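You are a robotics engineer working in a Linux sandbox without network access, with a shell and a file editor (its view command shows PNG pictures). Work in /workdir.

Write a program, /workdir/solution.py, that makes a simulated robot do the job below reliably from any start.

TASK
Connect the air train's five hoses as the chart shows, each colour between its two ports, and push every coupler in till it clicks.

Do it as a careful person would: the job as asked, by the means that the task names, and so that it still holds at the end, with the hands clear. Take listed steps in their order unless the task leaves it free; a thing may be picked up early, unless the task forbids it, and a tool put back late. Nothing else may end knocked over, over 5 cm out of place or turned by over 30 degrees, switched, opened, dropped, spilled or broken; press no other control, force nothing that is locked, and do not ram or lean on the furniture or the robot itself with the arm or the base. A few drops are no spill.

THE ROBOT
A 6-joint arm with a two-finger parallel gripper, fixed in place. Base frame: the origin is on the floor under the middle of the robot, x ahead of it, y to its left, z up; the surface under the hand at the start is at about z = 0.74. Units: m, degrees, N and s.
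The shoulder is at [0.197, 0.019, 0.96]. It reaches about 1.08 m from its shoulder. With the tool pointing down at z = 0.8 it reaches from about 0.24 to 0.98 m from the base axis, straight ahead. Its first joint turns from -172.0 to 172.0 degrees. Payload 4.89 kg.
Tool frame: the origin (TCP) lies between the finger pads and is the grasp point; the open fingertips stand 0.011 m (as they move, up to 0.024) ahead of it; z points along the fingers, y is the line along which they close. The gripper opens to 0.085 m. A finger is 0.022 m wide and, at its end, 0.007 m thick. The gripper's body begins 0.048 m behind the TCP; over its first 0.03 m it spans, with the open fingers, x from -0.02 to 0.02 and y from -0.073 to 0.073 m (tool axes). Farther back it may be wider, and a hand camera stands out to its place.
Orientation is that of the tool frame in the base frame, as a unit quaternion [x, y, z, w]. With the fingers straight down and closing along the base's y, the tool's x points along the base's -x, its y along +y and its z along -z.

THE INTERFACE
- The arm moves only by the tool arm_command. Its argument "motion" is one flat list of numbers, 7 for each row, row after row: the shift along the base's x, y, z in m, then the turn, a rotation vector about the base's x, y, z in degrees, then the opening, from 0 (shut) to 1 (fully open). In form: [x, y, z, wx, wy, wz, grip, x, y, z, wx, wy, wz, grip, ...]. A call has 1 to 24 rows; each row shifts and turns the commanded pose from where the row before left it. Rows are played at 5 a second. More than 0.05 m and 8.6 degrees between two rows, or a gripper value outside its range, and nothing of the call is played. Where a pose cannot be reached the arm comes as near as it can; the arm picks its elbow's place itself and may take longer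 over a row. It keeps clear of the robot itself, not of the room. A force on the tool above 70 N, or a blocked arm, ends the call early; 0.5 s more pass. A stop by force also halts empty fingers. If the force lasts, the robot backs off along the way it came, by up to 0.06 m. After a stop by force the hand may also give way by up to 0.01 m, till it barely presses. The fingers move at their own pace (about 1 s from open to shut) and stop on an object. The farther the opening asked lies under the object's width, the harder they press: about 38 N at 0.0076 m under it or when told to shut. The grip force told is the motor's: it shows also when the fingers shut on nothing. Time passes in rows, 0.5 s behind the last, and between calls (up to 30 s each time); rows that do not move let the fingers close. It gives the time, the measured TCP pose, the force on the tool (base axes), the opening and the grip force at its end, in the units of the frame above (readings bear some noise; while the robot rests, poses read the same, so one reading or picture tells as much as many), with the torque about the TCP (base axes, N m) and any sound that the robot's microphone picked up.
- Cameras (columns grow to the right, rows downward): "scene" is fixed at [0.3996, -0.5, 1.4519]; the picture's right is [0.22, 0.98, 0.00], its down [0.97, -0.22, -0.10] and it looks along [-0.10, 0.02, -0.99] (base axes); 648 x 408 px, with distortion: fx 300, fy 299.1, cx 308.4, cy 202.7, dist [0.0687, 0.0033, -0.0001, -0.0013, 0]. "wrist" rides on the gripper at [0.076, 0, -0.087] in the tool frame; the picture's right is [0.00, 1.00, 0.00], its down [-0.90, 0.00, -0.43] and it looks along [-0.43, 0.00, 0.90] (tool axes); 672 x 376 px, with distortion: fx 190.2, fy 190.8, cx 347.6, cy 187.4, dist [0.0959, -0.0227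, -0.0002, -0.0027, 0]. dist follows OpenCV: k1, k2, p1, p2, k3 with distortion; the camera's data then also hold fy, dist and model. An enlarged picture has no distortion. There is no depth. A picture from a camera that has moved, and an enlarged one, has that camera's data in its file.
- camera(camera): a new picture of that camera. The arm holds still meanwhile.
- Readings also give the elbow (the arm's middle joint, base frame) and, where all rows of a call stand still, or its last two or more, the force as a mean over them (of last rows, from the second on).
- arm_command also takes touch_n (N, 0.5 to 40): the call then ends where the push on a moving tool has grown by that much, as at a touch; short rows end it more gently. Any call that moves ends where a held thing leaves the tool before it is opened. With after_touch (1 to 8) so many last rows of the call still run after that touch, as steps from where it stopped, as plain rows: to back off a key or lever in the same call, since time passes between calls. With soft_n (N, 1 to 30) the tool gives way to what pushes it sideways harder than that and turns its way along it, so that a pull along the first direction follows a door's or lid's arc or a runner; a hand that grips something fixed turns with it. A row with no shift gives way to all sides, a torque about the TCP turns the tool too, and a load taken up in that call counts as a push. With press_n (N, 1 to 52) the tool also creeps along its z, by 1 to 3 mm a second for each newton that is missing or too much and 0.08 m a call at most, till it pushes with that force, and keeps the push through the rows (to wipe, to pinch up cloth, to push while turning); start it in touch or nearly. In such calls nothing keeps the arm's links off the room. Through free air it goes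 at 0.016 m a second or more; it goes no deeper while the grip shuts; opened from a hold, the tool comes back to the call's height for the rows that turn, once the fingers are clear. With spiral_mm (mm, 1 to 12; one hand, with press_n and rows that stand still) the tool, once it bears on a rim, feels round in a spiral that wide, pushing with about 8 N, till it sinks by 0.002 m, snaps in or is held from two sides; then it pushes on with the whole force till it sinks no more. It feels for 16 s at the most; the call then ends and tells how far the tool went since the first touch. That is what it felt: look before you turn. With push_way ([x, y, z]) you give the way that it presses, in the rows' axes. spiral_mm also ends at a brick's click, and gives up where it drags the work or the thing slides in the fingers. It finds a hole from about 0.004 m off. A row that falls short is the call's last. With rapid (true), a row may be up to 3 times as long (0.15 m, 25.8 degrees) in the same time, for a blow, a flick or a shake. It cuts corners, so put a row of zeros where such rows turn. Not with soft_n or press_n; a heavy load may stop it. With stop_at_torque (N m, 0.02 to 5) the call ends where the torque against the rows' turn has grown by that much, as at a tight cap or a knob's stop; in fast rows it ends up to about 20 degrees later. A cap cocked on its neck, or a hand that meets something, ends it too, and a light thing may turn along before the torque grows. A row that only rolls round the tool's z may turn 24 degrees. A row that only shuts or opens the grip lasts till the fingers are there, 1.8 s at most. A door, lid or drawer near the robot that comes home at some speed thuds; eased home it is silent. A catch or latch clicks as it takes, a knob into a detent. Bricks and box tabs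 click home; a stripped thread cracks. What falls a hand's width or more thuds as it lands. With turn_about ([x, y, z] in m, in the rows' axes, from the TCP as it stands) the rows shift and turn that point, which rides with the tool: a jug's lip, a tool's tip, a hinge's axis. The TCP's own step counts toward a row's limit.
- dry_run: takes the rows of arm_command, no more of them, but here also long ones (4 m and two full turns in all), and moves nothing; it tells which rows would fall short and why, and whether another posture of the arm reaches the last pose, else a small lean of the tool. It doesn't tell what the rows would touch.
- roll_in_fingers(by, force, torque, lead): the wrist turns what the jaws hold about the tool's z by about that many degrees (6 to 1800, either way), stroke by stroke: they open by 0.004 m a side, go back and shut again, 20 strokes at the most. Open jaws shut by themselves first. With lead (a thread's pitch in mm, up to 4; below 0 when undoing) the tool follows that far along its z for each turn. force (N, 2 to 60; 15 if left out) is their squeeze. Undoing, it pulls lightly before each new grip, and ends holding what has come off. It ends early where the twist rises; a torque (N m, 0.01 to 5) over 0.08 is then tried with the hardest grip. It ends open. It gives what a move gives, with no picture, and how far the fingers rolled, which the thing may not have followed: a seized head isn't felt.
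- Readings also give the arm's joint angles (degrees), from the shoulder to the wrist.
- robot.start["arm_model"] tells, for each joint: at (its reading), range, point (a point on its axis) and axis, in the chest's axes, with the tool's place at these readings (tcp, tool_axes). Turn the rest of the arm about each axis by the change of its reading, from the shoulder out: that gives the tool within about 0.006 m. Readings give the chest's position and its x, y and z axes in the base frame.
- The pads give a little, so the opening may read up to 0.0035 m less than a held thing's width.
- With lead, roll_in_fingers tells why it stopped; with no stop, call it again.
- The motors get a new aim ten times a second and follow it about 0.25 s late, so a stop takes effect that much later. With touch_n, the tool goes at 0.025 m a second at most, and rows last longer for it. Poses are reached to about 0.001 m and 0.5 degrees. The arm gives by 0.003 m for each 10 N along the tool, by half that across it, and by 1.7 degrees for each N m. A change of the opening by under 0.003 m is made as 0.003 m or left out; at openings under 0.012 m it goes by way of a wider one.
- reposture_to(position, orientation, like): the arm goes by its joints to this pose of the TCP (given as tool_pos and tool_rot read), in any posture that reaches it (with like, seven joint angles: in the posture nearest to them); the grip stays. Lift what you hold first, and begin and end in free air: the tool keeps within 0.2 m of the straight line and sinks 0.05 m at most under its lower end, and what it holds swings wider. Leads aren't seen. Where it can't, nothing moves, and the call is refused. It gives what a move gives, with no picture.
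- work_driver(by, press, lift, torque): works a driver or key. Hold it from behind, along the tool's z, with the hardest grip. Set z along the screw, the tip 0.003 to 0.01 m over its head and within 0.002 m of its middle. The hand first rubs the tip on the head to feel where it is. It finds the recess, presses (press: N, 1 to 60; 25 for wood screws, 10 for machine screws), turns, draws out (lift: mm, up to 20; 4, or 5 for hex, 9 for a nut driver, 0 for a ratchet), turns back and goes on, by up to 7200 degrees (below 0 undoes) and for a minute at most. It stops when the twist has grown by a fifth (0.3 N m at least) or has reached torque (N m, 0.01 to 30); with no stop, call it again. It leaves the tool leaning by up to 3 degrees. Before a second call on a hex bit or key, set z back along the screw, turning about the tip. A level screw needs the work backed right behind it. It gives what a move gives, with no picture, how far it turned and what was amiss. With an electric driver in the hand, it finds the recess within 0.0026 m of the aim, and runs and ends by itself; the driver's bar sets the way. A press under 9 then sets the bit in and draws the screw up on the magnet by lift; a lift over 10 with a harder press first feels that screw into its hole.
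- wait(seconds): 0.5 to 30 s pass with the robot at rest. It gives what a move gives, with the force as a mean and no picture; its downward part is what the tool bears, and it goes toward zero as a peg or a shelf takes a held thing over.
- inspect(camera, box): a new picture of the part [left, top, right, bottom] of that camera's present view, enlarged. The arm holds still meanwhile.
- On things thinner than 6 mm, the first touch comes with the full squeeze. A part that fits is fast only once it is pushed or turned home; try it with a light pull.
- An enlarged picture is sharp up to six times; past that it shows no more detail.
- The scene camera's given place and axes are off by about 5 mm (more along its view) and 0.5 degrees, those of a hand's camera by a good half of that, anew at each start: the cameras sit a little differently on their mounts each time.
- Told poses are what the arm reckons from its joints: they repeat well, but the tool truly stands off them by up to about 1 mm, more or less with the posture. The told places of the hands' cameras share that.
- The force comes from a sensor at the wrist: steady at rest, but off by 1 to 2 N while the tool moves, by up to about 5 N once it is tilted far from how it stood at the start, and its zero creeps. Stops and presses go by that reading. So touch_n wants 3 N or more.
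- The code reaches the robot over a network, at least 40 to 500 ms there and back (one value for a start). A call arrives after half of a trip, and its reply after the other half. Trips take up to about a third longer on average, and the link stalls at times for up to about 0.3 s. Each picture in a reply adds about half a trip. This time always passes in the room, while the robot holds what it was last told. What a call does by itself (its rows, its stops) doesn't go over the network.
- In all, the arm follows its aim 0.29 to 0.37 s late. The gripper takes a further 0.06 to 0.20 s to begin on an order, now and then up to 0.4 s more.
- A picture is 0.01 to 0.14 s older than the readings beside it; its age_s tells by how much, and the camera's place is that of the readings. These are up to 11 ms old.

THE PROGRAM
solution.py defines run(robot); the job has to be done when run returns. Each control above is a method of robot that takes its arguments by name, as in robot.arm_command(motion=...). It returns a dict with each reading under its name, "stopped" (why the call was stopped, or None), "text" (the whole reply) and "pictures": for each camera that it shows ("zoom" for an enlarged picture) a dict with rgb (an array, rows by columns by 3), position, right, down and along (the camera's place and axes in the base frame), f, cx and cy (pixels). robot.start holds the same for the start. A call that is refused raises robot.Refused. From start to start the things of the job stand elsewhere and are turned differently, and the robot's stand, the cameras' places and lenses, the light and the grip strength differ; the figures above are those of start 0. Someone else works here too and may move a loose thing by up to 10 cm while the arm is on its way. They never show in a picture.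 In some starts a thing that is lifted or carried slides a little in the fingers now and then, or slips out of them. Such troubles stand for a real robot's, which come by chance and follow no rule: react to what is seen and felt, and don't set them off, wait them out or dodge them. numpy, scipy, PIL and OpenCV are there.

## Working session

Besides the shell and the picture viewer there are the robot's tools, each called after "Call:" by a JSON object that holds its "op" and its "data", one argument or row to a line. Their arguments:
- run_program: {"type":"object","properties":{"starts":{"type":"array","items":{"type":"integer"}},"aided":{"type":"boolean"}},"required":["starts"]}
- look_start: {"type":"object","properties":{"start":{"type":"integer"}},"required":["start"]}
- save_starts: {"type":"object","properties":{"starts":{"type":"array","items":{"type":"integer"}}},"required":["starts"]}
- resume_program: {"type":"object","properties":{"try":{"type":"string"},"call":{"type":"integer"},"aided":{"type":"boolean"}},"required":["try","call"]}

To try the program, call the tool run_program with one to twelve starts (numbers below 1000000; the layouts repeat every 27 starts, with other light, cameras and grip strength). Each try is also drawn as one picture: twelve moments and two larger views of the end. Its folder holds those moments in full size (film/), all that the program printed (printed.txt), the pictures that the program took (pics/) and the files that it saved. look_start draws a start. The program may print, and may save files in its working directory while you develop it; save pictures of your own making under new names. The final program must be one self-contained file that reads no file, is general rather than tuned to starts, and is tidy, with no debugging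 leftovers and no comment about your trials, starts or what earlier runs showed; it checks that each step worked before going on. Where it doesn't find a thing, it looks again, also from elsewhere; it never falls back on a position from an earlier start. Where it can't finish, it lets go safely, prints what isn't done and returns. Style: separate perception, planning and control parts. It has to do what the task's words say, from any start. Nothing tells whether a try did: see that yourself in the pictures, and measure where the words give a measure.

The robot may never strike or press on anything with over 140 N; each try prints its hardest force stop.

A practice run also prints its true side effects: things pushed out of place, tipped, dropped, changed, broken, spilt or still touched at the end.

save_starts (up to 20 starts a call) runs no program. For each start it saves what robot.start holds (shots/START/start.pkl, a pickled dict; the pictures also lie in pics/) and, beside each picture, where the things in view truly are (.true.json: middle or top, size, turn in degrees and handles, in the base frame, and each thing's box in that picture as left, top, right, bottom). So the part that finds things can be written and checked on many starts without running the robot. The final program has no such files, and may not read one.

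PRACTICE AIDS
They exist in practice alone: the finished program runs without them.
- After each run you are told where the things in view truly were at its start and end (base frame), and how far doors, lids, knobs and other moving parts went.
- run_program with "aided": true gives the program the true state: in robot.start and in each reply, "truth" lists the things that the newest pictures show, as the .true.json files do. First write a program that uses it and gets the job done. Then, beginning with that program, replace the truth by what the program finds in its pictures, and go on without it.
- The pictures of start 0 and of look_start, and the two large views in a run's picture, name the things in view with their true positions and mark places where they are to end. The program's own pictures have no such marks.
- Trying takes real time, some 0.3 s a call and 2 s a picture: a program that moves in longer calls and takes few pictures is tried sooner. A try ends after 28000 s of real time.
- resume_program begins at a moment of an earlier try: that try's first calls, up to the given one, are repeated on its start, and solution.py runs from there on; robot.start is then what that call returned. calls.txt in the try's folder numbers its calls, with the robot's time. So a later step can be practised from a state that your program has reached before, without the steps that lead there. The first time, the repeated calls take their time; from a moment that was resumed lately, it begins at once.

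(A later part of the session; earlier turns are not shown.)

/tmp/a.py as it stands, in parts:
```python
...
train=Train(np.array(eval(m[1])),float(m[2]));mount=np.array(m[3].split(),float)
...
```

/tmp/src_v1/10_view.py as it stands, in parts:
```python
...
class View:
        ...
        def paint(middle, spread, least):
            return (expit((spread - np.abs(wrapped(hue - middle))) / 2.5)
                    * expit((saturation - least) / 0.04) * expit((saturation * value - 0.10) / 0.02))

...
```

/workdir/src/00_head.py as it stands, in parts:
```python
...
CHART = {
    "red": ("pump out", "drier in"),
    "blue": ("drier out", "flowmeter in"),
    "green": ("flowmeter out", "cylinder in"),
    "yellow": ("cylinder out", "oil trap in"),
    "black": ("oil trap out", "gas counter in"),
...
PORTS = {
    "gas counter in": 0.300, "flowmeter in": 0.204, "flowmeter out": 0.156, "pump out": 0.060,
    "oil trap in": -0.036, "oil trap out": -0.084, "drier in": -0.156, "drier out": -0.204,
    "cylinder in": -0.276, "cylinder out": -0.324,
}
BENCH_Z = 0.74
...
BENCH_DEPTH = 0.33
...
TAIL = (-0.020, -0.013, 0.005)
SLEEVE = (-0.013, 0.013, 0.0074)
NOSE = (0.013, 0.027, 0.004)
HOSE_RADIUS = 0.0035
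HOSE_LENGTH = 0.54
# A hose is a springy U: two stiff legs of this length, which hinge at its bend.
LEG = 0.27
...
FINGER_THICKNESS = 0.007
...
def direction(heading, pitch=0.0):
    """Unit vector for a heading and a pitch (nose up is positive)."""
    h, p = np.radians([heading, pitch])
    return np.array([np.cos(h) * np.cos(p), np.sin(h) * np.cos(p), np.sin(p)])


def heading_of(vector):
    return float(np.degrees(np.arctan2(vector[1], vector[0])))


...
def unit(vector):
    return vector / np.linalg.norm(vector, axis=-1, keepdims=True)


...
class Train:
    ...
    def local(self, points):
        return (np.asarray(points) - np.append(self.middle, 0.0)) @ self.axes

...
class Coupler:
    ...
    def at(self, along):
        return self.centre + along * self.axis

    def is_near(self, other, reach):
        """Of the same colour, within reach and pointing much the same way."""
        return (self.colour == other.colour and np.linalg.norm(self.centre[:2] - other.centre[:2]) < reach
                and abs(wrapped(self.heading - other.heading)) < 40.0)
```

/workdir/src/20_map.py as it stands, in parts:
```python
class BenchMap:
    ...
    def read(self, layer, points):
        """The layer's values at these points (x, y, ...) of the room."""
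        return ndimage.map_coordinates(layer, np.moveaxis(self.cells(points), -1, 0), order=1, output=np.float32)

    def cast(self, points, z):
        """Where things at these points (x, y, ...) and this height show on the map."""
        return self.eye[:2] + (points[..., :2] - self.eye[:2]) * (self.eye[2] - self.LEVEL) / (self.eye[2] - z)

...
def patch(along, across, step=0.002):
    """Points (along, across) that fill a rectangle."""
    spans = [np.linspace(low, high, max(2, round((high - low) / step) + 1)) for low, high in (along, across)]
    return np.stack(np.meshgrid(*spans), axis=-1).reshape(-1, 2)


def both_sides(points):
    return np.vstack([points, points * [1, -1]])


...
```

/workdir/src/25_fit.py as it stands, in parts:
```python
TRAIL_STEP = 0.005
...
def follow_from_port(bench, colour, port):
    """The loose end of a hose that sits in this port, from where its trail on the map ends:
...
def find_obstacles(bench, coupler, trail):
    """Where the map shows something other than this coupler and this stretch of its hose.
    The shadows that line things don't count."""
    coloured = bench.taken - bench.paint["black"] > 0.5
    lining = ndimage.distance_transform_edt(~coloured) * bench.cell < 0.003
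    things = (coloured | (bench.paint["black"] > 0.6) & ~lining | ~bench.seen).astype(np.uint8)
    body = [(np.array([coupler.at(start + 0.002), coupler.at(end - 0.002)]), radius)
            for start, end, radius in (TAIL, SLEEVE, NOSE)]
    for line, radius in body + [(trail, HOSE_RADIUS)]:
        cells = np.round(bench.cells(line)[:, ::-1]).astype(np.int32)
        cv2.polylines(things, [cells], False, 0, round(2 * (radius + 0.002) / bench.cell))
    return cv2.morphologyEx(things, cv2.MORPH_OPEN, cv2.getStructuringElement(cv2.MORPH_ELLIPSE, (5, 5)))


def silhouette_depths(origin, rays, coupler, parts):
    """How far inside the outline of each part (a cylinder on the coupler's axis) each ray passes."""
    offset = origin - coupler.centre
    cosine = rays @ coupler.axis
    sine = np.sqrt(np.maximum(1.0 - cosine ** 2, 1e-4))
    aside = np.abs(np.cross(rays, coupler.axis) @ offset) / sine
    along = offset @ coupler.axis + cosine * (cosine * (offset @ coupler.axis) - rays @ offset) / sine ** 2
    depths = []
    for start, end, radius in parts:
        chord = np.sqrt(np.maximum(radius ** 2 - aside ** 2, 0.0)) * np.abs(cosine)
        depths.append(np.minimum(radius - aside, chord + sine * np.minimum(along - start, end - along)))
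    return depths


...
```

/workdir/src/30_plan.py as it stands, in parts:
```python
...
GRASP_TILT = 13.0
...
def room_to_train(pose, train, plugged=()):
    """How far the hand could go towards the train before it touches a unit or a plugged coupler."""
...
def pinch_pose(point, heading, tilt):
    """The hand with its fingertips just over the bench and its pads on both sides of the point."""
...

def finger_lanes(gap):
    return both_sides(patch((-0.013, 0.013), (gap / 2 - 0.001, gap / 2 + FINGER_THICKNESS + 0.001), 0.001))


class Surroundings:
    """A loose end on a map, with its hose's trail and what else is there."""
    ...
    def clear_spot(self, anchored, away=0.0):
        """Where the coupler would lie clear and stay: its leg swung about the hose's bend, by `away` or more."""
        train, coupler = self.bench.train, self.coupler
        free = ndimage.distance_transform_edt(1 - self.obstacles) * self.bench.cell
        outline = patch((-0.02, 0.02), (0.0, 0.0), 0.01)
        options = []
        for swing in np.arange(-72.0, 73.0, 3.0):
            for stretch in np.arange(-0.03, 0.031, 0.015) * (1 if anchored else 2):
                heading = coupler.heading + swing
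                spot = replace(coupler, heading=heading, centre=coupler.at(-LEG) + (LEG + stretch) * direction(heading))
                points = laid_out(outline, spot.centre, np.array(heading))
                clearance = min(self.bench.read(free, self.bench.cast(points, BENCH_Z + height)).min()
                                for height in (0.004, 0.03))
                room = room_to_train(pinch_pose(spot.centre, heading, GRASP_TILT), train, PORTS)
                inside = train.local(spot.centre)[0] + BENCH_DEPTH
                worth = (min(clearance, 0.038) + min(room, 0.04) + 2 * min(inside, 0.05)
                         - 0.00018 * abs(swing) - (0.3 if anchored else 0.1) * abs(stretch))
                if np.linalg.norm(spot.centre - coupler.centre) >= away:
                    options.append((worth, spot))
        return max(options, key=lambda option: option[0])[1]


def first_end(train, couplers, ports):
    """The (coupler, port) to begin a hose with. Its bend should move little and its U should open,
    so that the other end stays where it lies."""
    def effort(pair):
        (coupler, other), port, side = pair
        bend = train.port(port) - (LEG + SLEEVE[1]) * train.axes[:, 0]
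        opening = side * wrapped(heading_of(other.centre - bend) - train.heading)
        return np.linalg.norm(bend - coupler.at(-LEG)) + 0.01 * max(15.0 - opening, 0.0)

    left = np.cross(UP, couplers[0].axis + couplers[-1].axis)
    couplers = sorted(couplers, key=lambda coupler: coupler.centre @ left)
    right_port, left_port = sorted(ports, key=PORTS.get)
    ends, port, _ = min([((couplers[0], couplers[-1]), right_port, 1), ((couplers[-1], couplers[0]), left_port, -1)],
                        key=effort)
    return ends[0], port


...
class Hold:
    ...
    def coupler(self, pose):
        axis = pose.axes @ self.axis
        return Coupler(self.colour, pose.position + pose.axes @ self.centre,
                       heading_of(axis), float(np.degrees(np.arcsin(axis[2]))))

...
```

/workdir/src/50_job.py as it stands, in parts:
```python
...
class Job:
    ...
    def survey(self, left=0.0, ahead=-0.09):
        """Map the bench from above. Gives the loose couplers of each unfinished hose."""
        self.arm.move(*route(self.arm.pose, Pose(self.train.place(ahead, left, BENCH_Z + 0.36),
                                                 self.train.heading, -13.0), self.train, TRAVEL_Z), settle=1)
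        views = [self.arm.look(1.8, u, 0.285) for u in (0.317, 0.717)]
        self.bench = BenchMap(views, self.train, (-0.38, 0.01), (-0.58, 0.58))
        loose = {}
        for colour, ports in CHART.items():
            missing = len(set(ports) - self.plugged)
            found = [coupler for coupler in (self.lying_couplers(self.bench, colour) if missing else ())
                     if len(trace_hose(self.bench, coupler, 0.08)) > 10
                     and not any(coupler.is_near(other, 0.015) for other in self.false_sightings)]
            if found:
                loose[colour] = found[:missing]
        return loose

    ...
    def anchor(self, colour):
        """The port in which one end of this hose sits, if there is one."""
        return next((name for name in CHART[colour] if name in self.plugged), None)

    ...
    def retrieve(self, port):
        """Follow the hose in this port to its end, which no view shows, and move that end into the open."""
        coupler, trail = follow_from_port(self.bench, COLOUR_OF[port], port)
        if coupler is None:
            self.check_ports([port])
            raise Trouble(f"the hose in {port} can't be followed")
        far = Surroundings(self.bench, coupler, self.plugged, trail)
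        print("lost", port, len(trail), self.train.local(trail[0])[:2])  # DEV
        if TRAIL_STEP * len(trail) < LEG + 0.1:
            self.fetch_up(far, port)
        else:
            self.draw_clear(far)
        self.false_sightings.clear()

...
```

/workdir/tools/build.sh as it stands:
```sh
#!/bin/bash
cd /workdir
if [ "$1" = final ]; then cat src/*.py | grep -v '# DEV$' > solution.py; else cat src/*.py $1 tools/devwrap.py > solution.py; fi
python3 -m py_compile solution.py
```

View /tmp/m.png

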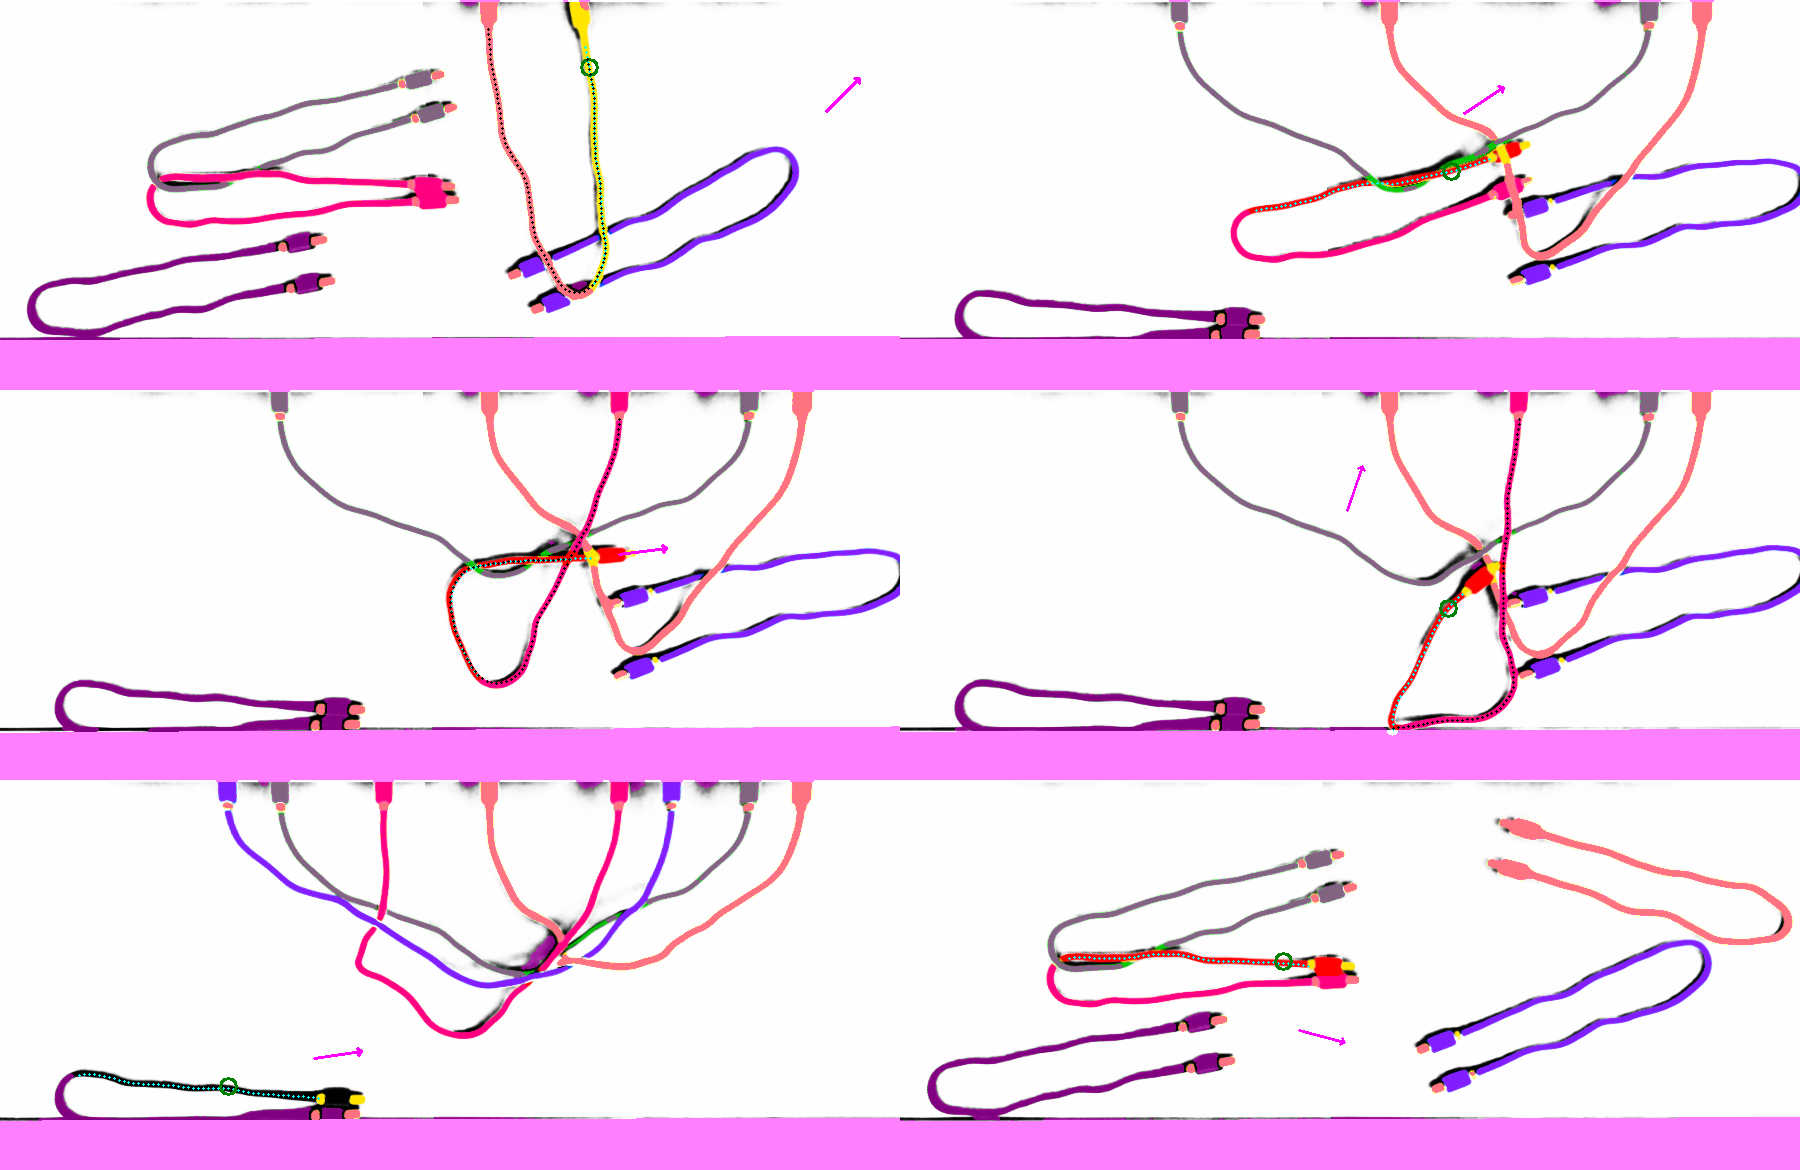

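```bash
cd /workdir && python3 - <<'E'
def sub(f,a,b,n=1):
    s=open(f).read();assert a in s,(f,a);open(f,'w').write(s.replace(a,b,n))
s=open('src/25_fit.py').read()
a=s.index('    coloured = bench.taken');b=s.index('def silhouette_depths')
s=s[:a]+'''    def band(line, radius):
        mask = np.zeros(bench.seen.shape, np.uint8)
        cells = np.round(bench.cells(np.array(line))[:, ::-1]).astype(np.int32)
        return cv2.polylines(mask, [cells], False, 1, round(2 * (radius + 0.0025) / bench.cell)) > 0

    tail, sleeve, nose = [band([coupler.at(start + 0.002), coupler.at(end - 0.002)], radius)
                          for start, end, radius in (TAIL, SLEEVE, NOSE)]
    own = tail | sleeve | nose | band(trail, HOSE_RADIUS)
    lining = ndimage.distance_transform_edt(bench.taken - bench.paint["black"] < 0.5) * bench.cell < 0.003
    excused = dict.fromkeys(CHART, False) | {"yellow": tail | nose, "black": own | lining}
    excused[coupler.colour] = excused[coupler.colour] | own
    things = np.any([(layer > 0.55) > excused[colour] for colour, layer in bench.paint.items()], axis=0) | ~bench.seen
    return cv2.morphologyEx(things.astype(np.uint8), cv2.MORPH_OPEN, np.ones((4, 4), np.uint8))


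'''+s[b:]
s=s.replace("np.ones((4, 4), np.uint8))","cv2.getStructuringElement(cv2.MORPH_ELLIPSE, (5, 5)))").replace("    return cv2.morphologyEx(things.astype(np.uint8), cv2.MORPH_OPEN, cv2.getStructuringElement(cv2.MORPH_ELLIPSE, (5, 5)))","    return ndimage.binary_opening(things, np.ones((3, 3)) if bench.cell > 0.001 else np.ones((4, 4))).astype(np.uint8)").replace("np.ones((3, 3)) if bench.cell > 0.001 else np.ones((4, 4))","np.ones((4, 4))")
open('src/25_fit.py','w').write(s)
sub('src/00_head.py','HOSE_LENGTH = 0.54','HOSE_LENGTH = 0.555')
sub('src/30_plan.py','''def finger_lanes(gap):
    return both_sides(patch((-0.013, 0.013), (gap / 2 - 0.001, gap / 2 + FINGER_THICKNESS + 0.001), 0.001))
''','''def footprint(gap):
    """The place that the fingertips take and enclose."""
    half = gap / 2 + FINGER_THICKNESS + 0.001
    return patch((-0.013, 0.013), (-half, half), 0.001)
''')
sub('src/30_plan.py','finger_lanes(gap)','footprint(gap)')
s=open('src/30_plan.py').read()
a=s.index('        train, coupler = self.bench.train, self.coupler');b=s.index('def first_end')
s=s[:a]+'''        bench, coupler = self.bench, self.coupler
        free = ndimage.distance_transform_edt(1 - self.obstacles) * bench.cell
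        other_leg = self.obstacles * (bench.paint[coupler.colour] > 0.5)
        options = []
        for swing in np.arange(-60.0, 61.0, 3.0):
            for stretch in np.arange(-0.03, 0.031, 0.015) * (1 if anchored else 2):
                heading = coupler.heading + swing
                spot = replace(coupler, heading=heading, centre=coupler.at(-LEG) + (LEG + stretch) * direction(heading))
                if np.linalg.norm(spot.centre - coupler.centre) < away:
                    continue
                body = np.linspace(spot.at(-0.02), spot.at(0.02), 5)
                clearance = min(bench.read(free, bench.cast(body, BENCH_Z + height)).min() for height in (0.004, 0.03))
                room = room_to_train(pinch_pose(spot.centre, heading, GRASP_TILT), bench.train, PORTS)
                inside = bench.train.local(spot.centre)[0] + BENCH_DEPTH
                crossing = bench.read(other_leg, np.linspace(coupler.at(-0.05), spot.at(-0.05), 80)).max()
                options.append((min(clearance, 0.036) + min(room, 0.035) + 2 * min(inside, 0.05) - 0.02 * crossing
                                - 0.0003 * abs(swing) - (0.3 if anchored else 0.1) * abs(stretch), spot))
        return max(options, key=lambda option: option[0])[1]


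'''+s[b:]
open('src/30_plan.py','w').write(s)
sub('src/50_job.py','''            if found:
                loose[colour] = found[:missing]
''','''            if found and missing == 1:
                end, _ = follow_from_port(self.bench, colour, self.anchor(colour))
                found.sort(key=lambda coupler: -coupler.score - 0.3 * (end is not None and coupler.is_near(end, 0.05)))
            if found:
                loose[colour] = found[:missing]
''')
E
tools/build.sh && python3 /tmp/a.py | cut -c1-150
```

```text
31 [(array([-0.018, -0.13 ]), 0.87), (array([-0.018, -0.04 ]), 0.8), (array([-0.224, -0.154]), 0.79), (array([-0.244, -0.094]), 0.78), (array([-0.282,
False 3 [3, 4, 5, 6, 7, 8, 9, 10, 11, 12] [-0.065  -0.0909  0.7474] 387.02344740162243 1.288928508758545
111 [-0.0148 -0.1328  0.7474]
105 [(array([-0.142, -0.158]), 0.68), (array([-0.178, -0.156]), 0.68), (array([-0.192, -0.124]), 0.6), (array([-0.172, -0.056]), 0.57)]
False None [29, 30, 31, 32, 33, 34, 35, 36, 37, 38] [-0.0718 -0.1346  0.7474] 307.52344740162243 0.5342278480529785
141 [(array([-0.156, -0.16 ]), 0.89), (array([-0.154, -0.118]), 0.78), (array([ 0.  , -0.17]), 0.62)]
False None [27, 28, 29, 30, 31, 32, 33, 34, 35, 36] [-0.1521 -0.1897  0.7474] 277.52344740162243 0.6849830150604248
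111 [-0.1566 -0.1481  0.7474]
193 [(array([-0.182, -0.128]), 0.89), (array([-0.208, -0.152]), 0.68), (array([-0.   , -0.168]), 0.63), (array([-0.268, -0.166]), 0.58)]
False 3 [3, 4, 5, 6, 7, 8, 9, 10, 11, 12] [-0.0919 -0.0039  0.7474] 340.52344740162243 0.5713558197021484
82 [-0.3477  0.1205  0.7474]
257 [(array([-0.308,  0.112]), 0.88), (array([-0.322,  0.116]), 0.83), (array([-0.162, -0.094]), 0.68), (array([-0.324,  0.156]), 0.68), (array([-0.30
False 5 [17, 18, 19, 20, 21, 22, 23, 24, 25, 26] [-0.2658  0.1153  0.7474] 279.02344740162243 0.8696835041046143
15 [(array([-0.176,  0.022]), 0.94), (array([-0.19 ,  0.018]), 0.92)]
False 3 [3, 4, 5, 6, 7, 8, 9, 10, 11, 12] [-0.1446 -0.0063  0.7474] 276.02344740162243 0.7256870269775391
```

```bash
cd /workdir && python3 - <<'E'
def sub(f,a,b,n=1):
    s=open(f).read();assert a in s,(f,a);open(f,'w').write(s.replace(a,b,n))
sub('src/30_plan.py','''        options = []
        for swing in np.arange(-60.0''','''        bend = self.trail[-1] if len(self.trail) * TRAIL_STEP > 0.18 else coupler.at(-LEG)
        if np.linalg.norm(coupler.centre - bend) > LEG + 0.03:
            bend = coupler.centre + LEG * unit(bend - coupler.centre)
        leg = (coupler.centre - bend) * [1, 1, 0]
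        options = []
        for swing in np.arange(-60.0''')
sub('src/30_plan.py','''                heading = coupler.heading + swing
                spot = replace(coupler, heading=heading, centre=coupler.at(-LEG) + (LEG + stretch) * direction(heading))
''','''                swung = (np.linalg.norm(leg) + stretch) * direction(heading_of(leg) + swing)
                spot = replace(coupler, heading=coupler.heading + swing, centre=coupler.centre - leg + swung)
''')
sub('src/30_plan.py','pinch_pose(spot.centre, heading, GRASP_TILT), bench.train, PORTS)','pinch_pose(spot.centre, spot.heading, GRASP_TILT), bench.train, PORTS)')
sub('src/30_plan.py','''        if np.linalg.norm(coupler.centre - bend) > LEG + 0.03:
            bend = coupler.centre + LEG * unit(bend - coupler.centre)
''','')
sub('src/50_job.py','''        far = Surroundings(self.bench, coupler, self.plugged, trail)
''','''        hanging = TRAIL_STEP * len(trail) < LEG + 0.1
        far = Surroundings(self.bench, coupler, self.plugged, trail if hanging else trail[:-round(LEG / TRAIL_STEP)])
''')
sub('src/50_job.py','        if TRAIL_STEP * len(trail) < LEG + 0.1:\n            self.fetch_up','        if hanging:\n            self.fetch_up')
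sub('src/30_plan.py','bend = self.trail[-1] if len(self.trail) * TRAIL_STEP > 0.18 else coupler.at(-LEG)','bend = self.trail[-1] if np.linalg.norm(self.trail[-1] - coupler.centre) > 0.15 else coupler.at(-LEG)')
E
tools/build.sh && python3 /tmp/a.py | cut -c1-150 | grep -E '^(True|False)'
```

```text
False 3 [3, 4, 5, 6, 7, 8, 9, 10, 11, 12] [-0.0643 -0.2642  0.7474] 342.02344740162243 1.2339973449707031
False None [29, 30, 31, 32, 33, 34, 35, 36, 37, 38] [-0.0789 -0.1342  0.7474] 307.52344740162243 0.5272393226623535
False None [27, 28, 29, 30, 31, 32, 33, 34, 35, 36] [-0.1529 -0.196   0.7474] 271.52344740162243 0.7061018943786621
False 3 [3, 4, 5, 6, 7, 8, 9, 10, 11, 12] [-0.1827  0.0422  0.7474] 367.52344740162243 0.5705063343048096
False 5 [17, 18, 19, 20, 21, 22, 23, 24, 25, 26] [-0.2673  0.1116  0.7474] 279.02344740162243 0.8365061283111572
False 3 [3, 4, 5, 6, 7, 8, 9, 10, 11, 12] [-0.1467 -0.0073  0.7474] 276.02344740162243 0.6953704357147217
```

Call:
{"op": "run_program", "data": {
  "starts": [0,2,3,4,5,8,9,12],
  "aided": true
}}

```text
start 0: the program ran to its end; ended at 835 s after 392 calls; force stops 0; side effects: none; picture: runs/013_start0/film.png
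truly, at the start (base frame, m): red hose middle [0.571, -0.2, 0.745]; red coupler middle [0.456, -0.31, 0.747], turned -43.0 degrees; red coupler middle [0.47, -0.318, 0.747], turned -44.0 degrees; blue hose middle [0.256, -0.474, 0.744]; blue coupler middle [0.301, -0.321, 0.747], turned -24.0 degrees; blue coupler middle [0.339, -0.338, 0.747], turned 156.0 degrees; green hose middle [0.613, -0.241, 0.745]; green coupler middle [0.519, -0.371, 0.747], turned -29.0 degrees; green coupler middle [0.552, -0.386, 0.747], turned -31.0 degrees; yellow hose middle [0.283, -0.606, 0.744]; yellow coupler middle [0.412, -0.512, 0.747], turned -63.0 degrees; yellow coupler middle [0.432, -0.549, 0.747], turned 120.0 degrees; black hose middle [0.591, -0.044, 0.744]; black coupler middle [0.484, -0.163, 0.747], turned 146.0 degrees; black coupler middle [0.519, -0.187, 0.747], turned -35.0 degrees
truly, at the end (base frame, m): red hose middle [0.402, -0.467, 0.749]; red coupler middle [0.318, -0.536, 0.759], turned 3.0 degrees; red coupler middle [0.333, -0.624, 0.748], turned -146.0 degrees; blue hose middle [0.494, -0.367, 0.766]; blue coupler middle [0.719, -0.304, 0.782], turned 43.0 degrees; blue coupler middle [0.431, -0.592, 0.782], turned -155.0 degrees; green hose middle [0.457, -0.416, 0.76]; green coupler middle [0.38, -0.642, 0.781], turned 34.0 degrees; green coupler middle [0.685, -0.338, 0.782], turned 45.0 degrees; yellow hose middle [0.367, -0.499, 0.761]; yellow coupler middle [0.346, -0.677, 0.782], turned -129.0 degrees; yellow coupler middle [0.549, -0.474, 0.782], turned 47.0 degrees; black hose middle [0.641, -0.085, 0.752]; black coupler middle [0.461, -0.181, 0.748], turned -45.0 degrees; black coupler middle [0.787, -0.236, 0.782], turned -167.0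 degrees
[392] Not done: red to pump out, black to oil trap out, red to drier in.
[392] cpu 89.5

start 2: the program ran to its end; ended at 1354 s after 583 calls; force stops 0; side effects: none; picture: runs/013_start2/film.png
truly, at the start (base frame, m): red hose middle [0.741, -0.227, 0.744]; red coupler middle [0.582, -0.244, 0.747], turned -78.0 degrees; red coupler middle [0.592, -0.284, 0.747], turned 105.0 degrees; blue hose middle [0.168, -0.536, 0.743]; blue coupler middle [0.308, -0.46, 0.747], turned -71.0 degrees; blue coupler middle [0.323, -0.499, 0.747], turned 111.0 degrees; green hose middle [0.654, -0.365, 0.744]; green coupler middle [0.518, -0.448, 0.747], turned 129.0 degrees; green coupler middle [0.544, -0.481, 0.747], turned -52.0 degrees; yellow hose middle [0.317, -0.776, 0.744]; yellow coupler middle [0.387, -0.634, 0.747], turned 167.0 degrees; yellow coupler middle [0.424, -0.656, 0.747], turned 153.0 degrees; black hose middle [0.577, -0.125, 0.744]; black coupler middle [0.47, -0.243, 0.747], turned 146.0 degrees; black coupler middle [0.505, -0.267, 0.747], turned -35.0 degrees
truly, at the end (base frame, m): red hose middle [0.298, -0.566, 0.754]; red coupler middle [0.465, -0.629, 0.782], turned -38.0 degrees; red coupler middle [0.244, -0.735, 0.749], turned 36.0 degrees; blue hose middle [0.494, -0.439, 0.763]; blue coupler middle [0.719, -0.375, 0.782], turned 47.0 degrees; blue coupler middle [0.431, -0.663, 0.782], turned -140.0 degrees; green hose middle [0.654, -0.365, 0.744]; green coupler middle [0.518, -0.448, 0.747], turned 129.0 degrees; green coupler middle [0.544, -0.481, 0.747], turned -52.0 degrees; yellow hose middle [0.317, -0.776, 0.744]; yellow coupler middle [0.378, -0.628, 0.748], turned 162.0 degrees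; yellow coupler middle [0.424, -0.656, 0.747], turned 150.0 degrees; black hose middle [0.567, -0.357, 0.762]; black coupler middle [0.516, -0.578, 0.782], turned 46.0 degrees; black coupler middle [0.787, -0.307, 0.782], turned 39.0 degrees
[583] Not done: green to flowmeter out, red to pump out, yellow to oil trap in, green to cylinder in, yellow to cylinder out.
[583] cpu 96.3

start 3: the program ran to its end; ended at 639 s after 300 calls; force stops 0; side effects: none; picture: runs/013_start3/film.png
truly, at the start (base frame, m): red hose middle [0.572, -0.315, 0.744]; red coupler middle [0.451, -0.403, 0.747], turned 140.0 degrees; red coupler middle [0.47, -0.441, 0.747], turned -88.0 degrees; blue hose middle [0.176, -0.38, 0.737]; blue coupler middle [0.325, -0.326, 0.748], turned 96.0 degrees; blue coupler middle [0.334, -0.367, 0.747], turned 102.0 degrees; green hose middle [0.744, -0.268, 0.744]; green coupler middle [0.604, -0.329, 0.747], turned 110.0 degrees; green coupler middle [0.618, -0.368, 0.747], turned -72.0 degrees; yellow hose middle [0.27, -0.423, 0.745]; yellow coupler middle [0.394, -0.326, 0.747], turned 123.0 degrees; yellow coupler middle [0.416, -0.361, 0.747], turned -64.0 degrees; black hose middle [0.505, -0.112, 0.744]; black coupler middle [0.383, -0.215, 0.747], turned 138.0 degrees; black coupler middle [0.414, -0.243, 0.747], turned -43.0 degrees
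truly, at the end (base frame, m): red hose middle [0.375, -0.489, 0.763]; red coupler middle [0.429, -0.594, 0.782], turned 48.0 degrees; red coupler middle [0.581, -0.441, 0.782], turned 38.0 degrees; blue hose middle [0.458, -0.404, 0.765]; blue coupler middle [0.684, -0.339, 0.782], turned 45.0 degrees; blue coupler middle [0.396, -0.627, 0.782], turned 44.0 degrees; green hose middle [0.744, -0.268, 0.744]; green coupler middle [0.604, -0.329, 0.748], turned 110.0 degrees; green coupler middle [0.618, -0.368, 0.747], turned -72.0 degrees; yellow hose middle [0.324, -0.501, 0.759]; yellow coupler middle [0.514, -0.509, 0.782], turned 46.0 degrees; yellow coupler middle [0.311, -0.712, 0.782], turned -140.0 degrees; black hose middle [0.531, -0.322, 0.763]; black coupler middle [0.481, -0.542, 0.782], turned -158.0 degrees; black coupler middle [0.752, -0.271, 0.782], turned -125.0 degrees
[300] Not done: green to flowmeter out, green to cylinder in.
[300] cpu 55.5

start 4: the program ran to its end; ended at 1109 s after 508 calls; force stops 0; side effects: none; picture: runs/013_start4/film.png
truly, at the start (base frame, m): red hose middle [0.599, -0.299, 0.746]; red coupler middle [0.468, -0.389, 0.747], turned -47.0 degrees; red coupler middle [0.498, -0.419, 0.747], turned 138.0 degrees; blue hose middle [0.187, -0.618, 0.748]; blue coupler middle [0.191, -0.46, 0.748], turned 156.0 degrees; blue coupler middle [0.215, -0.462, 0.748], turned 164.0 degrees; green hose middle [0.754, -0.234, 0.744]; green coupler middle [0.601, -0.28, 0.747], turned 115.0 degrees; green coupler middle [0.619, -0.318, 0.747], turned -70.0 degrees; yellow hose middle [0.239, -0.573, 0.745]; yellow coupler middle [0.342, -0.454, 0.747], turned 130.0 degrees; yellow coupler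 middle [0.372, -0.483, 0.747], turned 131.0 degrees; black hose middle [0.543, -0.217, 0.744]; black coupler middle [0.401, -0.291, 0.747], turned 125.0 degrees; black coupler middle [0.425, -0.325, 0.747], turned -55.0 degrees
truly, at the end (base frame, m): red hose middle [0.403, -0.408, 0.757]; red coupler middle [0.43, -0.593, 0.782], turned -126.0 degrees; red coupler middle [0.582, -0.441, 0.782], turned -108.0 degrees; blue hose middle [0.282, -0.49, 0.757]; blue coupler middle [0.317, -0.325, 0.748], turned 151.0 degrees; blue coupler middle [0.404, -0.386, 0.749], turned 120.0 degrees; green hose middle [0.754, -0.234, 0.744]; green coupler middle [0.601, -0.28, 0.748], turned 115.0 degrees; green coupler middle [0.619, -0.318, 0.748], turned -70.0 degrees; yellow hose middle [0.312, -0.513, 0.761]; yellow coupler middle [0.514, -0.509, 0.782], turned 52.0 degrees; yellow coupler middle [0.311, -0.712, 0.782], turned 62.0 degrees; black hose middle [0.531, -0.322, 0.764]; black coupler middle [0.481, -0.542, 0.782], turned -153.0 degrees; black coupler middle [0.752, -0.271, 0.782], turned -92.0 degrees
[508] Not done: blue to flowmeter in, green to flowmeter out, blue to drier out, green to cylinder in.
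[508] cpu 71.2

start 5: the program ran to its end; ended at 635 s after 314 calls; force stops 0; side effects: none; picture: runs/013_start5/film.png
truly, at the start (base frame, m): red hose middle [0.581, -0.213, 0.744]; red coupler middle [0.435, -0.277, 0.747], turned -60.0 degrees; red coupler middle [0.457, -0.313, 0.747], turned 123.0 degrees; blue hose middle [0.179, -0.42, 0.744]; blue coupler middle [0.295, -0.311, 0.747], turned -55.0 degrees; blue coupler middle [0.32, -0.345, 0.747], turned 126.0 degrees; green hose middle [0.723, -0.193, 0.744]; green coupler middle [0.591, -0.282, 0.747], turned 132.0 degrees; green coupler middle [0.619, -0.313, 0.747], turned -49.0 degrees; yellow hose middle [0.314, -0.548, 0.744]; yellow coupler middle [0.398, -0.413, 0.747], turned -42.0 degrees; yellow coupler middle [0.43, -0.439, 0.747], turned 142.0 degrees; black hose middle [0.469, -0.115, 0.744]; black coupler middle [0.347, -0.218, 0.747], turned 138.0 degrees; black coupler middle [0.378, -0.246, 0.747], turned -43.0 degrees
truly, at the end (base frame, m): red hose middle [0.402, -0.34, 0.76]; red coupler middle [0.429, -0.523, 0.782], turned -171.0 degrees; red coupler middle [0.582, -0.37, 0.782], turned -135.0 degrees; blue hose middle [0.476, -0.349, 0.776]; blue coupler middle [0.396, -0.556, 0.782], turned 68.0 degrees; blue coupler middle [0.683, -0.269, 0.782], turned -113.0 degrees; green hose middle [0.723, -0.193, 0.744]; green coupler middle [0.591, -0.282, 0.747], turned 132.0 degrees; green coupler middle [0.619, -0.313, 0.747], turned -49.0 degrees; yellow hose middle [0.314, -0.441, 0.759]; yellow coupler middle [0.514, -0.438, 0.782], turned 171.0 degrees; yellow coupler middle [0.311, -0.642, 0.782], turned -149.0 degrees; black hose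 middle [0.53, -0.251, 0.762]; black coupler middle [0.481, -0.472, 0.782], turned -162.0 degrees; black coupler middle [0.752, -0.201, 0.782], turned -138.0 degrees
[314] Not done: green to flowmeter out, green to cylinder in.
[314] cpu 55.7

start 8: the program ran to its end; ended at 761 s after 329 calls; force stops 0; side effects: none; picture: runs/013_start8/film.png
truly, at the start (base frame, m): red hose middle [0.731, -0.402, 0.748]; red coupler middle [0.581, -0.452, 0.747], turned 140.0 degrees; red coupler middle [0.601, -0.488, 0.747], turned -99.0 degrees; blue hose middle [0.337, -0.454, 0.74]; blue coupler middle [0.488, -0.403, 0.747], turned 99.0 degrees; blue coupler middle [0.496, -0.444, 0.747], turned 101.0 degrees; green hose middle [0.775, -0.27, 0.744]; green coupler middle [0.705, -0.414, 0.747], turned 166.0 degrees; green coupler middle [0.745, -0.427, 0.747], turned -3.0 degrees; yellow hose middle [0.492, -0.693, 0.744]; yellow coupler middle [0.551, -0.546, 0.747], turned 168.0 degrees; yellow coupler middle [0.589, -0.565, 0.747], turned 156.0 degrees; black hose middle [0.739, -0.159, 0.744]; black coupler middle [0.607, -0.249, 0.747], turned 132.0 degrees; black coupler middle [0.635, -0.28, 0.747], turned -49.0 degrees
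truly, at the end (base frame, m): red hose middle [0.574, -0.467, 0.76]; red coupler middle [0.571, -0.664, 0.782], turned 40.0 degrees; red coupler middle [0.724, -0.512, 0.782], turned 13.0 degrees; blue hose middle [0.597, -0.474, 0.768]; blue coupler middle [0.825, -0.41, 0.782], turned 44.0 degrees; blue coupler middle [0.537, -0.697, 0.782], turned 42.0 degrees; green hose middle [0.568, -0.52, 0.767]; green coupler middle [0.486, -0.749, 0.782], turned -136.0 degrees; green coupler middle [0.791, -0.444, 0.782], turned -133.0 degrees; yellow hose middle [0.492, -0.693, 0.744]; yellow coupler middle [0.551, -0.546, 0.747], turned 168.0 degrees; yellow coupler middle [0.589, -0.565, 0.747], turned 156.0 degrees; black hose middle [0.673, -0.391, 0.764]; black coupler middle [0.622, -0.613, 0.782], turned 55.0 degrees; black coupler middle [0.893, -0.342, 0.782], turned 36.0 degrees
[329] Not done: yellow to oil trap in, yellow to cylinder out.
[329] cpu 84.7

start 9: the program ran to its end; ended at 743 s after 372 calls; force stops 0; side effects: none; picture: runs/013_start9/film.png
truly, at the start (base frame, m): red hose middle [0.665, -0.355, 0.744]; red coupler middle [0.594, -0.47, 0.747], turned 125.0 degrees; red coupler middle [0.616, -0.506, 0.747], turned -75.0 degrees; blue hose middle [0.312, -0.569, 0.744]; blue coupler middle [0.361, -0.417, 0.747], turned -26.0 degrees; blue coupler middle [0.399, -0.436, 0.747], turned 155.0 degrees; green hose middle [0.801, -0.234, 0.744]; green coupler middle [0.687, -0.345, 0.747], turned 142.0 degrees; green coupler middle [0.72, -0.371, 0.747], turned -38.0 degrees; yellow hose middle [0.391, -0.666, 0.744]; yellow coupler middle [0.476, -0.532, 0.747], turned -42.0 degrees; yellow coupler middle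 [0.508, -0.559, 0.747], turned 141.0 degrees; black hose middle [0.585, -0.26, 0.744]; black coupler middle [0.498, -0.393, 0.747], turned 155.0 degrees; black coupler middle [0.535, -0.411, 0.747], turned -26.0 degrees
truly, at the end (base frame, m): red hose middle [0.528, -0.442, 0.753]; red coupler middle [0.534, -0.533, 0.748], turned 134.0 degrees; red coupler middle [0.688, -0.476, 0.782], turned 41.0 degrees; blue hose middle [0.309, -0.569, 0.744]; blue coupler middle [0.361, -0.417, 0.748], turned -29.0 degrees; blue coupler middle [0.383, -0.432, 0.748], turned 166.0 degrees; green hose middle [0.527, -0.49, 0.761]; green coupler middle [0.451, -0.714, 0.782], turned -128.0 degrees; green coupler middle [0.755, -0.409, 0.782], turned 36.0 degrees; yellow hose middle [0.434, -0.564, 0.767]; yellow coupler middle [0.62, -0.544, 0.782], turned -149.0 degrees; yellow coupler middle [0.417, -0.748, 0.782], turned -123.0 degrees; black hose middle [0.665, -0.147, 0.709]; black coupler middle [0.581, -0.083, 0.489], turned 53.0 degrees; black coupler middle [0.858, -0.307, 0.782], turned 45.0 degrees
[372] Not done: blue to flowmeter in, black to oil trap out, red to drier in, blue to drier out.
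[372] cpu 90.7

start 12: the program ran to its end; ended at 1238 s after 594 calls; force stops 0; side effects: none; picture: runs/013_start12/film.png
truly, at the start (base frame, m): red hose middle [0.61, -0.237, 0.746]; red coupler middle [0.492, -0.309, 0.747], turned 103.0 degrees; red coupler middle [0.498, -0.351, 0.748], turned 37.0 degrees; blue hose middle [0.232, -0.347, 0.742]; blue coupler middle [0.363, -0.256, 0.747], turned 115.0 degrees; blue coupler middle [0.382, -0.294, 0.747], turned 117.0 degrees; green hose middle [0.603, -0.277, 0.744]; green coupler middle [0.521, -0.414, 0.747], turned 158.0 degrees; green coupler middle [0.56, -0.431, 0.747], turned -24.0 degrees; yellow hose middle [0.323, -0.537, 0.744]; yellow coupler middle [0.468, -0.47, 0.747], turned -75.0 degrees; yellow coupler middle [0.48, -0.51, 0.747], turned 108.0 degrees; black hose middle [0.616, -0.002, 0.743]; black coupler middle [0.525, -0.132, 0.747], turned -28.0 degrees; black coupler middle [0.562, -0.151, 0.747], turned -27.0 degrees
truly, at the end (base frame, m): red hose middle [0.417, -0.404, 0.763]; red coupler middle [0.465, -0.558, 0.782], turned -166.0 degrees; red coupler middle [0.617, -0.406, 0.782], turned 47.0 degrees; blue hose middle [0.228, -0.345, 0.732]; blue coupler middle [0.345, -0.233, 0.748], turned 121.0 degrees; blue coupler middle [0.382, -0.304, 0.748], turned 110.0 degrees; green hose middle [0.55, -0.247, 0.762]; green coupler middle [0.685, -0.338, 0.782], turned 42.0 degrees; green coupler middle [0.527, -0.41, 0.749], turned 12.0 degrees; yellow hose middle [0.363, -0.49, 0.762]; yellow coupler middle [0.346, -0.677, 0.782], turned 56.0 degrees; yellow coupler middle [0.55, -0.474, 0.782], turned 46.0 degrees; black hose middle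 [0.684, -0.068, 0.752]; black coupler middle [0.516, -0.15, 0.748], turned 138.0 degrees; black coupler middle [0.787, -0.236, 0.782], turned 81.0 degrees
[594] Not done: blue to flowmeter in, black to oil trap out, blue to drier out, green to cylinder in.
[594] cpu 109.2
```

```bash
cd /workdir; cat > tools/lg.sh <<'E'
#!/bin/bash
# compact log
for d in "$@"; do echo "== $d"; grep -v '] train' $d/log.txt | sed -E -e 's/Trying again: (the )?/!/' -e 's/ +/ /g' -e 's/\[ /[/g' -e 's/ \]/]/g' -e "s/'//g" -e 's/ it sank and.*//' -e 's/ was \[[^]]*\] [-0-9.]+//' | awk '/\] (end|lost)/{printf "\n%s",$0;next}{sub(/^\[[0-9]+\]/,"");printf " |%s",$0}END{print ""}'; done
E
chmod +x tools/lg.sh; tools/lg.sh runs/013_start{0,3} | cut -c1-260
```

```text
== runs/013_start0

[15] end yellow cylinder out [-0.04 -0.178] 75 0.98 rrbbggyykk | draw to [-0.1471 -0.1699] 99 | hose 13 [-0.0623 -0.2576 0.7641]
[29] end green flowmeter out [-0.07 0.032] -75 0.95 rrbbggyykk | direct 0.81 | held [-2.4 -0. 21.5] 12.5 0.71 | push [snap] [11.9 0.1 0.5]
[43] end green cylinder in [-0.108 0.072] -60 0.94 rrbbgyykk | direct 0.8 | held [-2.3 -0.3 20.6] 10.3 0.72 | push [snap] [10.5 0.1 1.]
[58] end yellow cylinder out [-0.056 -0.182] 60 0.98 rrbbyykk | direct 0.86 | held [-4.5 -0.2 20.4] 14.9 0.94 | push [snap] [16.1 -0.1 0.4]
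[73] end yellow oil trap in [-0.16 -0.12] 105 0.98 rrbbykk | draw to [-0.1904 -0.112] 111 | hose 34 [-0.1132 -0.3033 0.7641]
[88] end yellow oil trap in [-0.164 -0.108] 98 0.98 rrbbykk | draw to [-0.1863 -0.1285] 104 | hose 37 [-0.1228 -0.3083 0.7641]
[103] end yellow oil trap in [-0.162 -0.12] 105 1.0 rrbbykk | draw to [-0.1923 -0.1116] 111 | hose 35 [-0.1158 -0.3091 0.7641]
[118] end yellow oil trap in [-0.164 -0.108] 105 0.98 rrbbykk | draw to [-0.1859 -0.1287] 111 | hose 36 [-0.1162 -0.3017 0.7641]
[133] end yellow oil trap in [-0.156 -0.122] 105 0.98 rrbbykk | draw to [-0.1951 -0.1305] 114 | hose 34 [-0.115 -0.3071 0.7641]
[148] end yellow oil trap in [-0.158 -0.12] 105 0.98 rrbbykk | off 2.9 0.4 [0. -0.04 -0.03] [-63.1, 11.5, 0.0, 114.6, 126.0, 90.2, -122.7] | draw to [-0.1971 -0.129] 114 | hose 34 [-0.1141 -0.3047 0.7641]
[164] end yellow oil trap in [-0.16 -0.118] 105 0.97 rrbbykk | draw to [-0.1901 -0.109] 111 | hose 35 [-0.1166 -0.3076 0.7641]
[179] end yellow oil trap in [-0.166 -0.104] 105 0.97 rrbbykk | draw to [-0.1878 -0.1248] 111 | hose 37 [-0.1187 -0.3026 0.7641]
[194] end yellow oil trap in [-0.16 -0.12] 105 0.96 rrbbykk | draw to [-0.1825 -0.1398] 111 | hose 35 [-0.1183 -0.31 0.7641]
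[209] end yellow oil trap in [-0.156 -0.124] 105 0.99 rrbbykk | draw to [-0.195 -0.1341] 114 | hose 34 [-0.1087 -0.3078 0.7641]
[224] end yellow oil trap in [-0.16 -0.12] 105 0.98 rrbbykk | draw to [-0.1903 -0.1116] 111 | hose 35 [-0.1125 -0.3086 0.7641]
[239] end yellow oil trap in [-0.166 -0.108] 105 0.97 rrbbykk | sliding 0.87 0.034 | held [-7.9 0.1 20.8] 20.6 0.95 | push [snap] [12.2 0.4 2.8]
[258] end red pump out [-0.116 -0.218] -82 0.88 rrbbkk | draw to [-0.1236 -0.2794] -85 | hose 24 [-0.1376 -0.0796 0.7641]
[273] end red pump out [-0.096 -0.264] -82 0.79 rrbbkk | draw to [-0.1204 -0.2975] -88 | hose 33 [-0.1301 -0.0829 0.7641]
[288] end red pump out [-0.11 -0.204] -142 0.89 rrbbkk | draw to [-0.1398 -0.2615] -148 | hose 3 [-0.0807 -0.1839 0.7641]
[303] end red pump out [-0.136 -0.25] -112 0.98 rrbbkk | draw to [-0.1341 -0.31] -112 | hose 30 [-0.1384 -0.0839 0.7641]
[318] end red pump out [-0.124 -0.252] -127 0.9 rrbbkk | draw to [-0.136 -0.2819] -130 | hose 6 [-0.089 -0.207 0.7641] | short 0.010399999999999965 | !fingers came down on something.
[327] end red pump out [-0.126 -0.248] -120 0.89 rrbbkk | sliding 0.87 0.054 | short 0.003327841879764426 | !fingers came down on something.
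[336] end red pump out [-0.106 -0.212] -120 0.68 rrbbkk | !no red coupler lies where one seemed to.
[343] end blue drier out [-0.252 -0.094] 105 0.94 rrbbkk | direct 0.76 | held [-3.4 -0.4 20.8] 12.2 0.67 | push [snap] [14. 0.2 1.3]
[358] end blue flowmeter in [-0.292 -0.096] 105 0.93 rrbkk | direct 0.75 | held [-2.7 -0.7 20.7] 12.7 0.67 | push [] [11.9 -0.1 1.8] | held [-1.1 -0.6 20.9] 8.1 0.71 | push [snap] [12.2 0.3 1.4]
[378] end black gas counter in [-0.238 0.108] -82 0.95 rrkk | direct 0.83 | held [-1. -0.4 20.4] 13.2 0.77 | push [snap] [10.8 -0.1 1.1] | Not done: red to pump out, black to oil trap out, red to drier in. | cpu 89.5
== runs/013_start3

[15] end green flowmeter out [-0.034 0.14] -112 0.9 rrbbggyykk | draw to [-0.1982 0.2212] -160 | !there is no room to take the green hose.
[24] end green flowmeter out [-0.032 0.142] -112 0.91 rrbbggyykk | draw to [-0.1972 0.2217] -160 | !there is no room to take the green hose.
[33] end green flowmeter out [-0.032 0.142] -112 0.9 rrbggyykk | draw to [-0.1971 0.2217] -160 | !there is no room to take the green hose.
[42] end red pump out [-0.086 -0.014] -105 0.93 rrbggyykk | direct 0.83 | held [-1.2 -0.6 20.3] 12.8 0.71 | push [snap] [11. 0.1 0.7]
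[57] end red drier in [-0.118 -0.048] -75 0.93 rbbggyykk | direct 0.84 | held [-1.2 -0.5 20.2] 12.7 0.7 | push [snap] [13.9 -0.1 1.4]
[71] end yellow cylinder out [-0.184 -0.008] 75 0.95 bggyykk | sliding 0.88 0.049 | held [-3.6 -0.5 20.] 16.7 0.94 | push [snap] [13.3 0.1 2.4]
[90] end yellow oil trap in [-0.192 0.048] 75 1.0 bggykk | direct 0.87 | held [-2.8 -0.4 20.] 17.1 0.94 | push [snap] [12.8 -0.2 3.]
[104] end blue drier out [-0.24 -0.072] 53 0.97 bbggkk | direct 0.79 | held [-2.4 -0.2 20.3] 12.7 0.69 | push [snap] [12.8 -0.1 1.5]
[119] end blue flowmeter in [-0.28 -0.012] 90 0.98 bggkk | direct 0.78 | held [-2.7 -0.6 20.7] 11.0 0.7 | push [snap] [11.2 0.1 1.2]
[133] end black gas counter in [-0.274 0.08] -90 0.96 ggkk | direct 0.86 | held [-1.5 -0.3 20.1] 13.0 0.78 | push [snap] [12.3 -0.1 0.5]
[147] end black oil trap out [-0.306 0.102] -97 0.97 ggk | direct 0.85 | held [-2. -0.5 20.3] 12.7 0.78 | push [snap] [11.6 0.1 1.3]
[161] end green flowmeter out [-0.032 0.142] -112 0.92 gg | draw to [-0.1818 0.2568] -166 | !there is no room to take the green hose.
[170] end green flowmeter out [-0.034 0.14] -112 0.91 gg | draw to [-0.1825 0.2561] -166 | !there is no room to take the green hose.
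[179] end green flowmeter out [-0.032 0.142] -112 0.91 gg | off 3.4 0.4 [0.16 0.6 0.52] [-48.5, 24.5, 0.0, 96.6, 120.9, 90.2, 109.2] | draw to [-0.1818 0.2568] -166 | !there is no room to take the green hose.
[189] end green flowmeter out [-0.032 0.142] -112 0.92 gg | draw to [-0.1815 0.2569] -166 | !there is no room to take the green hose.
[198] end green flowmeter out [-0.034 0.14] -112 0.92 gg | draw to [-0.1866 0.2659] -169 | !there is no room to take the green hose.
[207] end green flowmeter out [-0.034 0.14] -112 0.91 gg | draw to [-0.1823 0.256] -166 | !there is no room to take the green hose.
[216] end green flowmeter out [-0.032 0.142] -112 0.92 gg | off 3.3 0.3 [-0.12 0.08 0.45] [-48.4, 24.5, 0.0, 96.7, 121.3, 90.0, 109.3] | draw to [-0.1815 0.2569] -166 | !there is no room to take the green hose.
[226] end green flowmeter out [-0.034 0.14] -112 0.9 gg | draw to [-0.1868 0.266] -169 | !there is no room to take the green hose.
[235] end green flowmeter out [-0.032 0.142] -112 0.9 gg | draw to [-0.1816 0.2566] -166 | !there is no room to take the green hose.
[244] end green flowmeter out [-0.034 0.14] -112 0.92 gg | off 3.1 0.3 [-0.21 -0.08 0.51] [-48.7, 24.6, 0.0, 96.4, 120.9, 89.9, 108.9] | draw to [-0.1825 0.2561] -166 | !there is no room to take the green hose.
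[254] end green flowmeter out [-0.034 0.14] -112 0.91 gg | draw to [-0.1823 0.2563] -166 | !there is no room to take the green hose.
[263] end green flowmeter out [-0.034 0.14] -112 0.91 gg | draw to [-0.1823 0.256] -166 | !there is no room to take the green hose.
[272] end green flowmeter out [-0.032 0.142] -112 0.92 gg | draw to [-0.1817 0.2567] -166 | off 2.9 0.3 [-0.13 -0.06 -0.09] [-41.5, 26.5, 0.0, 93.6, 120.3, 89.9, 99.0] | !there is no room to take the green hose.
[282] end green flowmeter out [-0.034 0.14] -112 0.91 gg | draw to [-0.1826 0.2558] -166 | !there is no room to take the green hose.
[291] end green flowmeter out [-0.032 0.142] -112 0.91 gg | draw to [-0.1818 0.2568] -166 | !there is no room to take the green hose. | Not done: green to flowmeter out, green to cylinder in. | cpu 55.5
```

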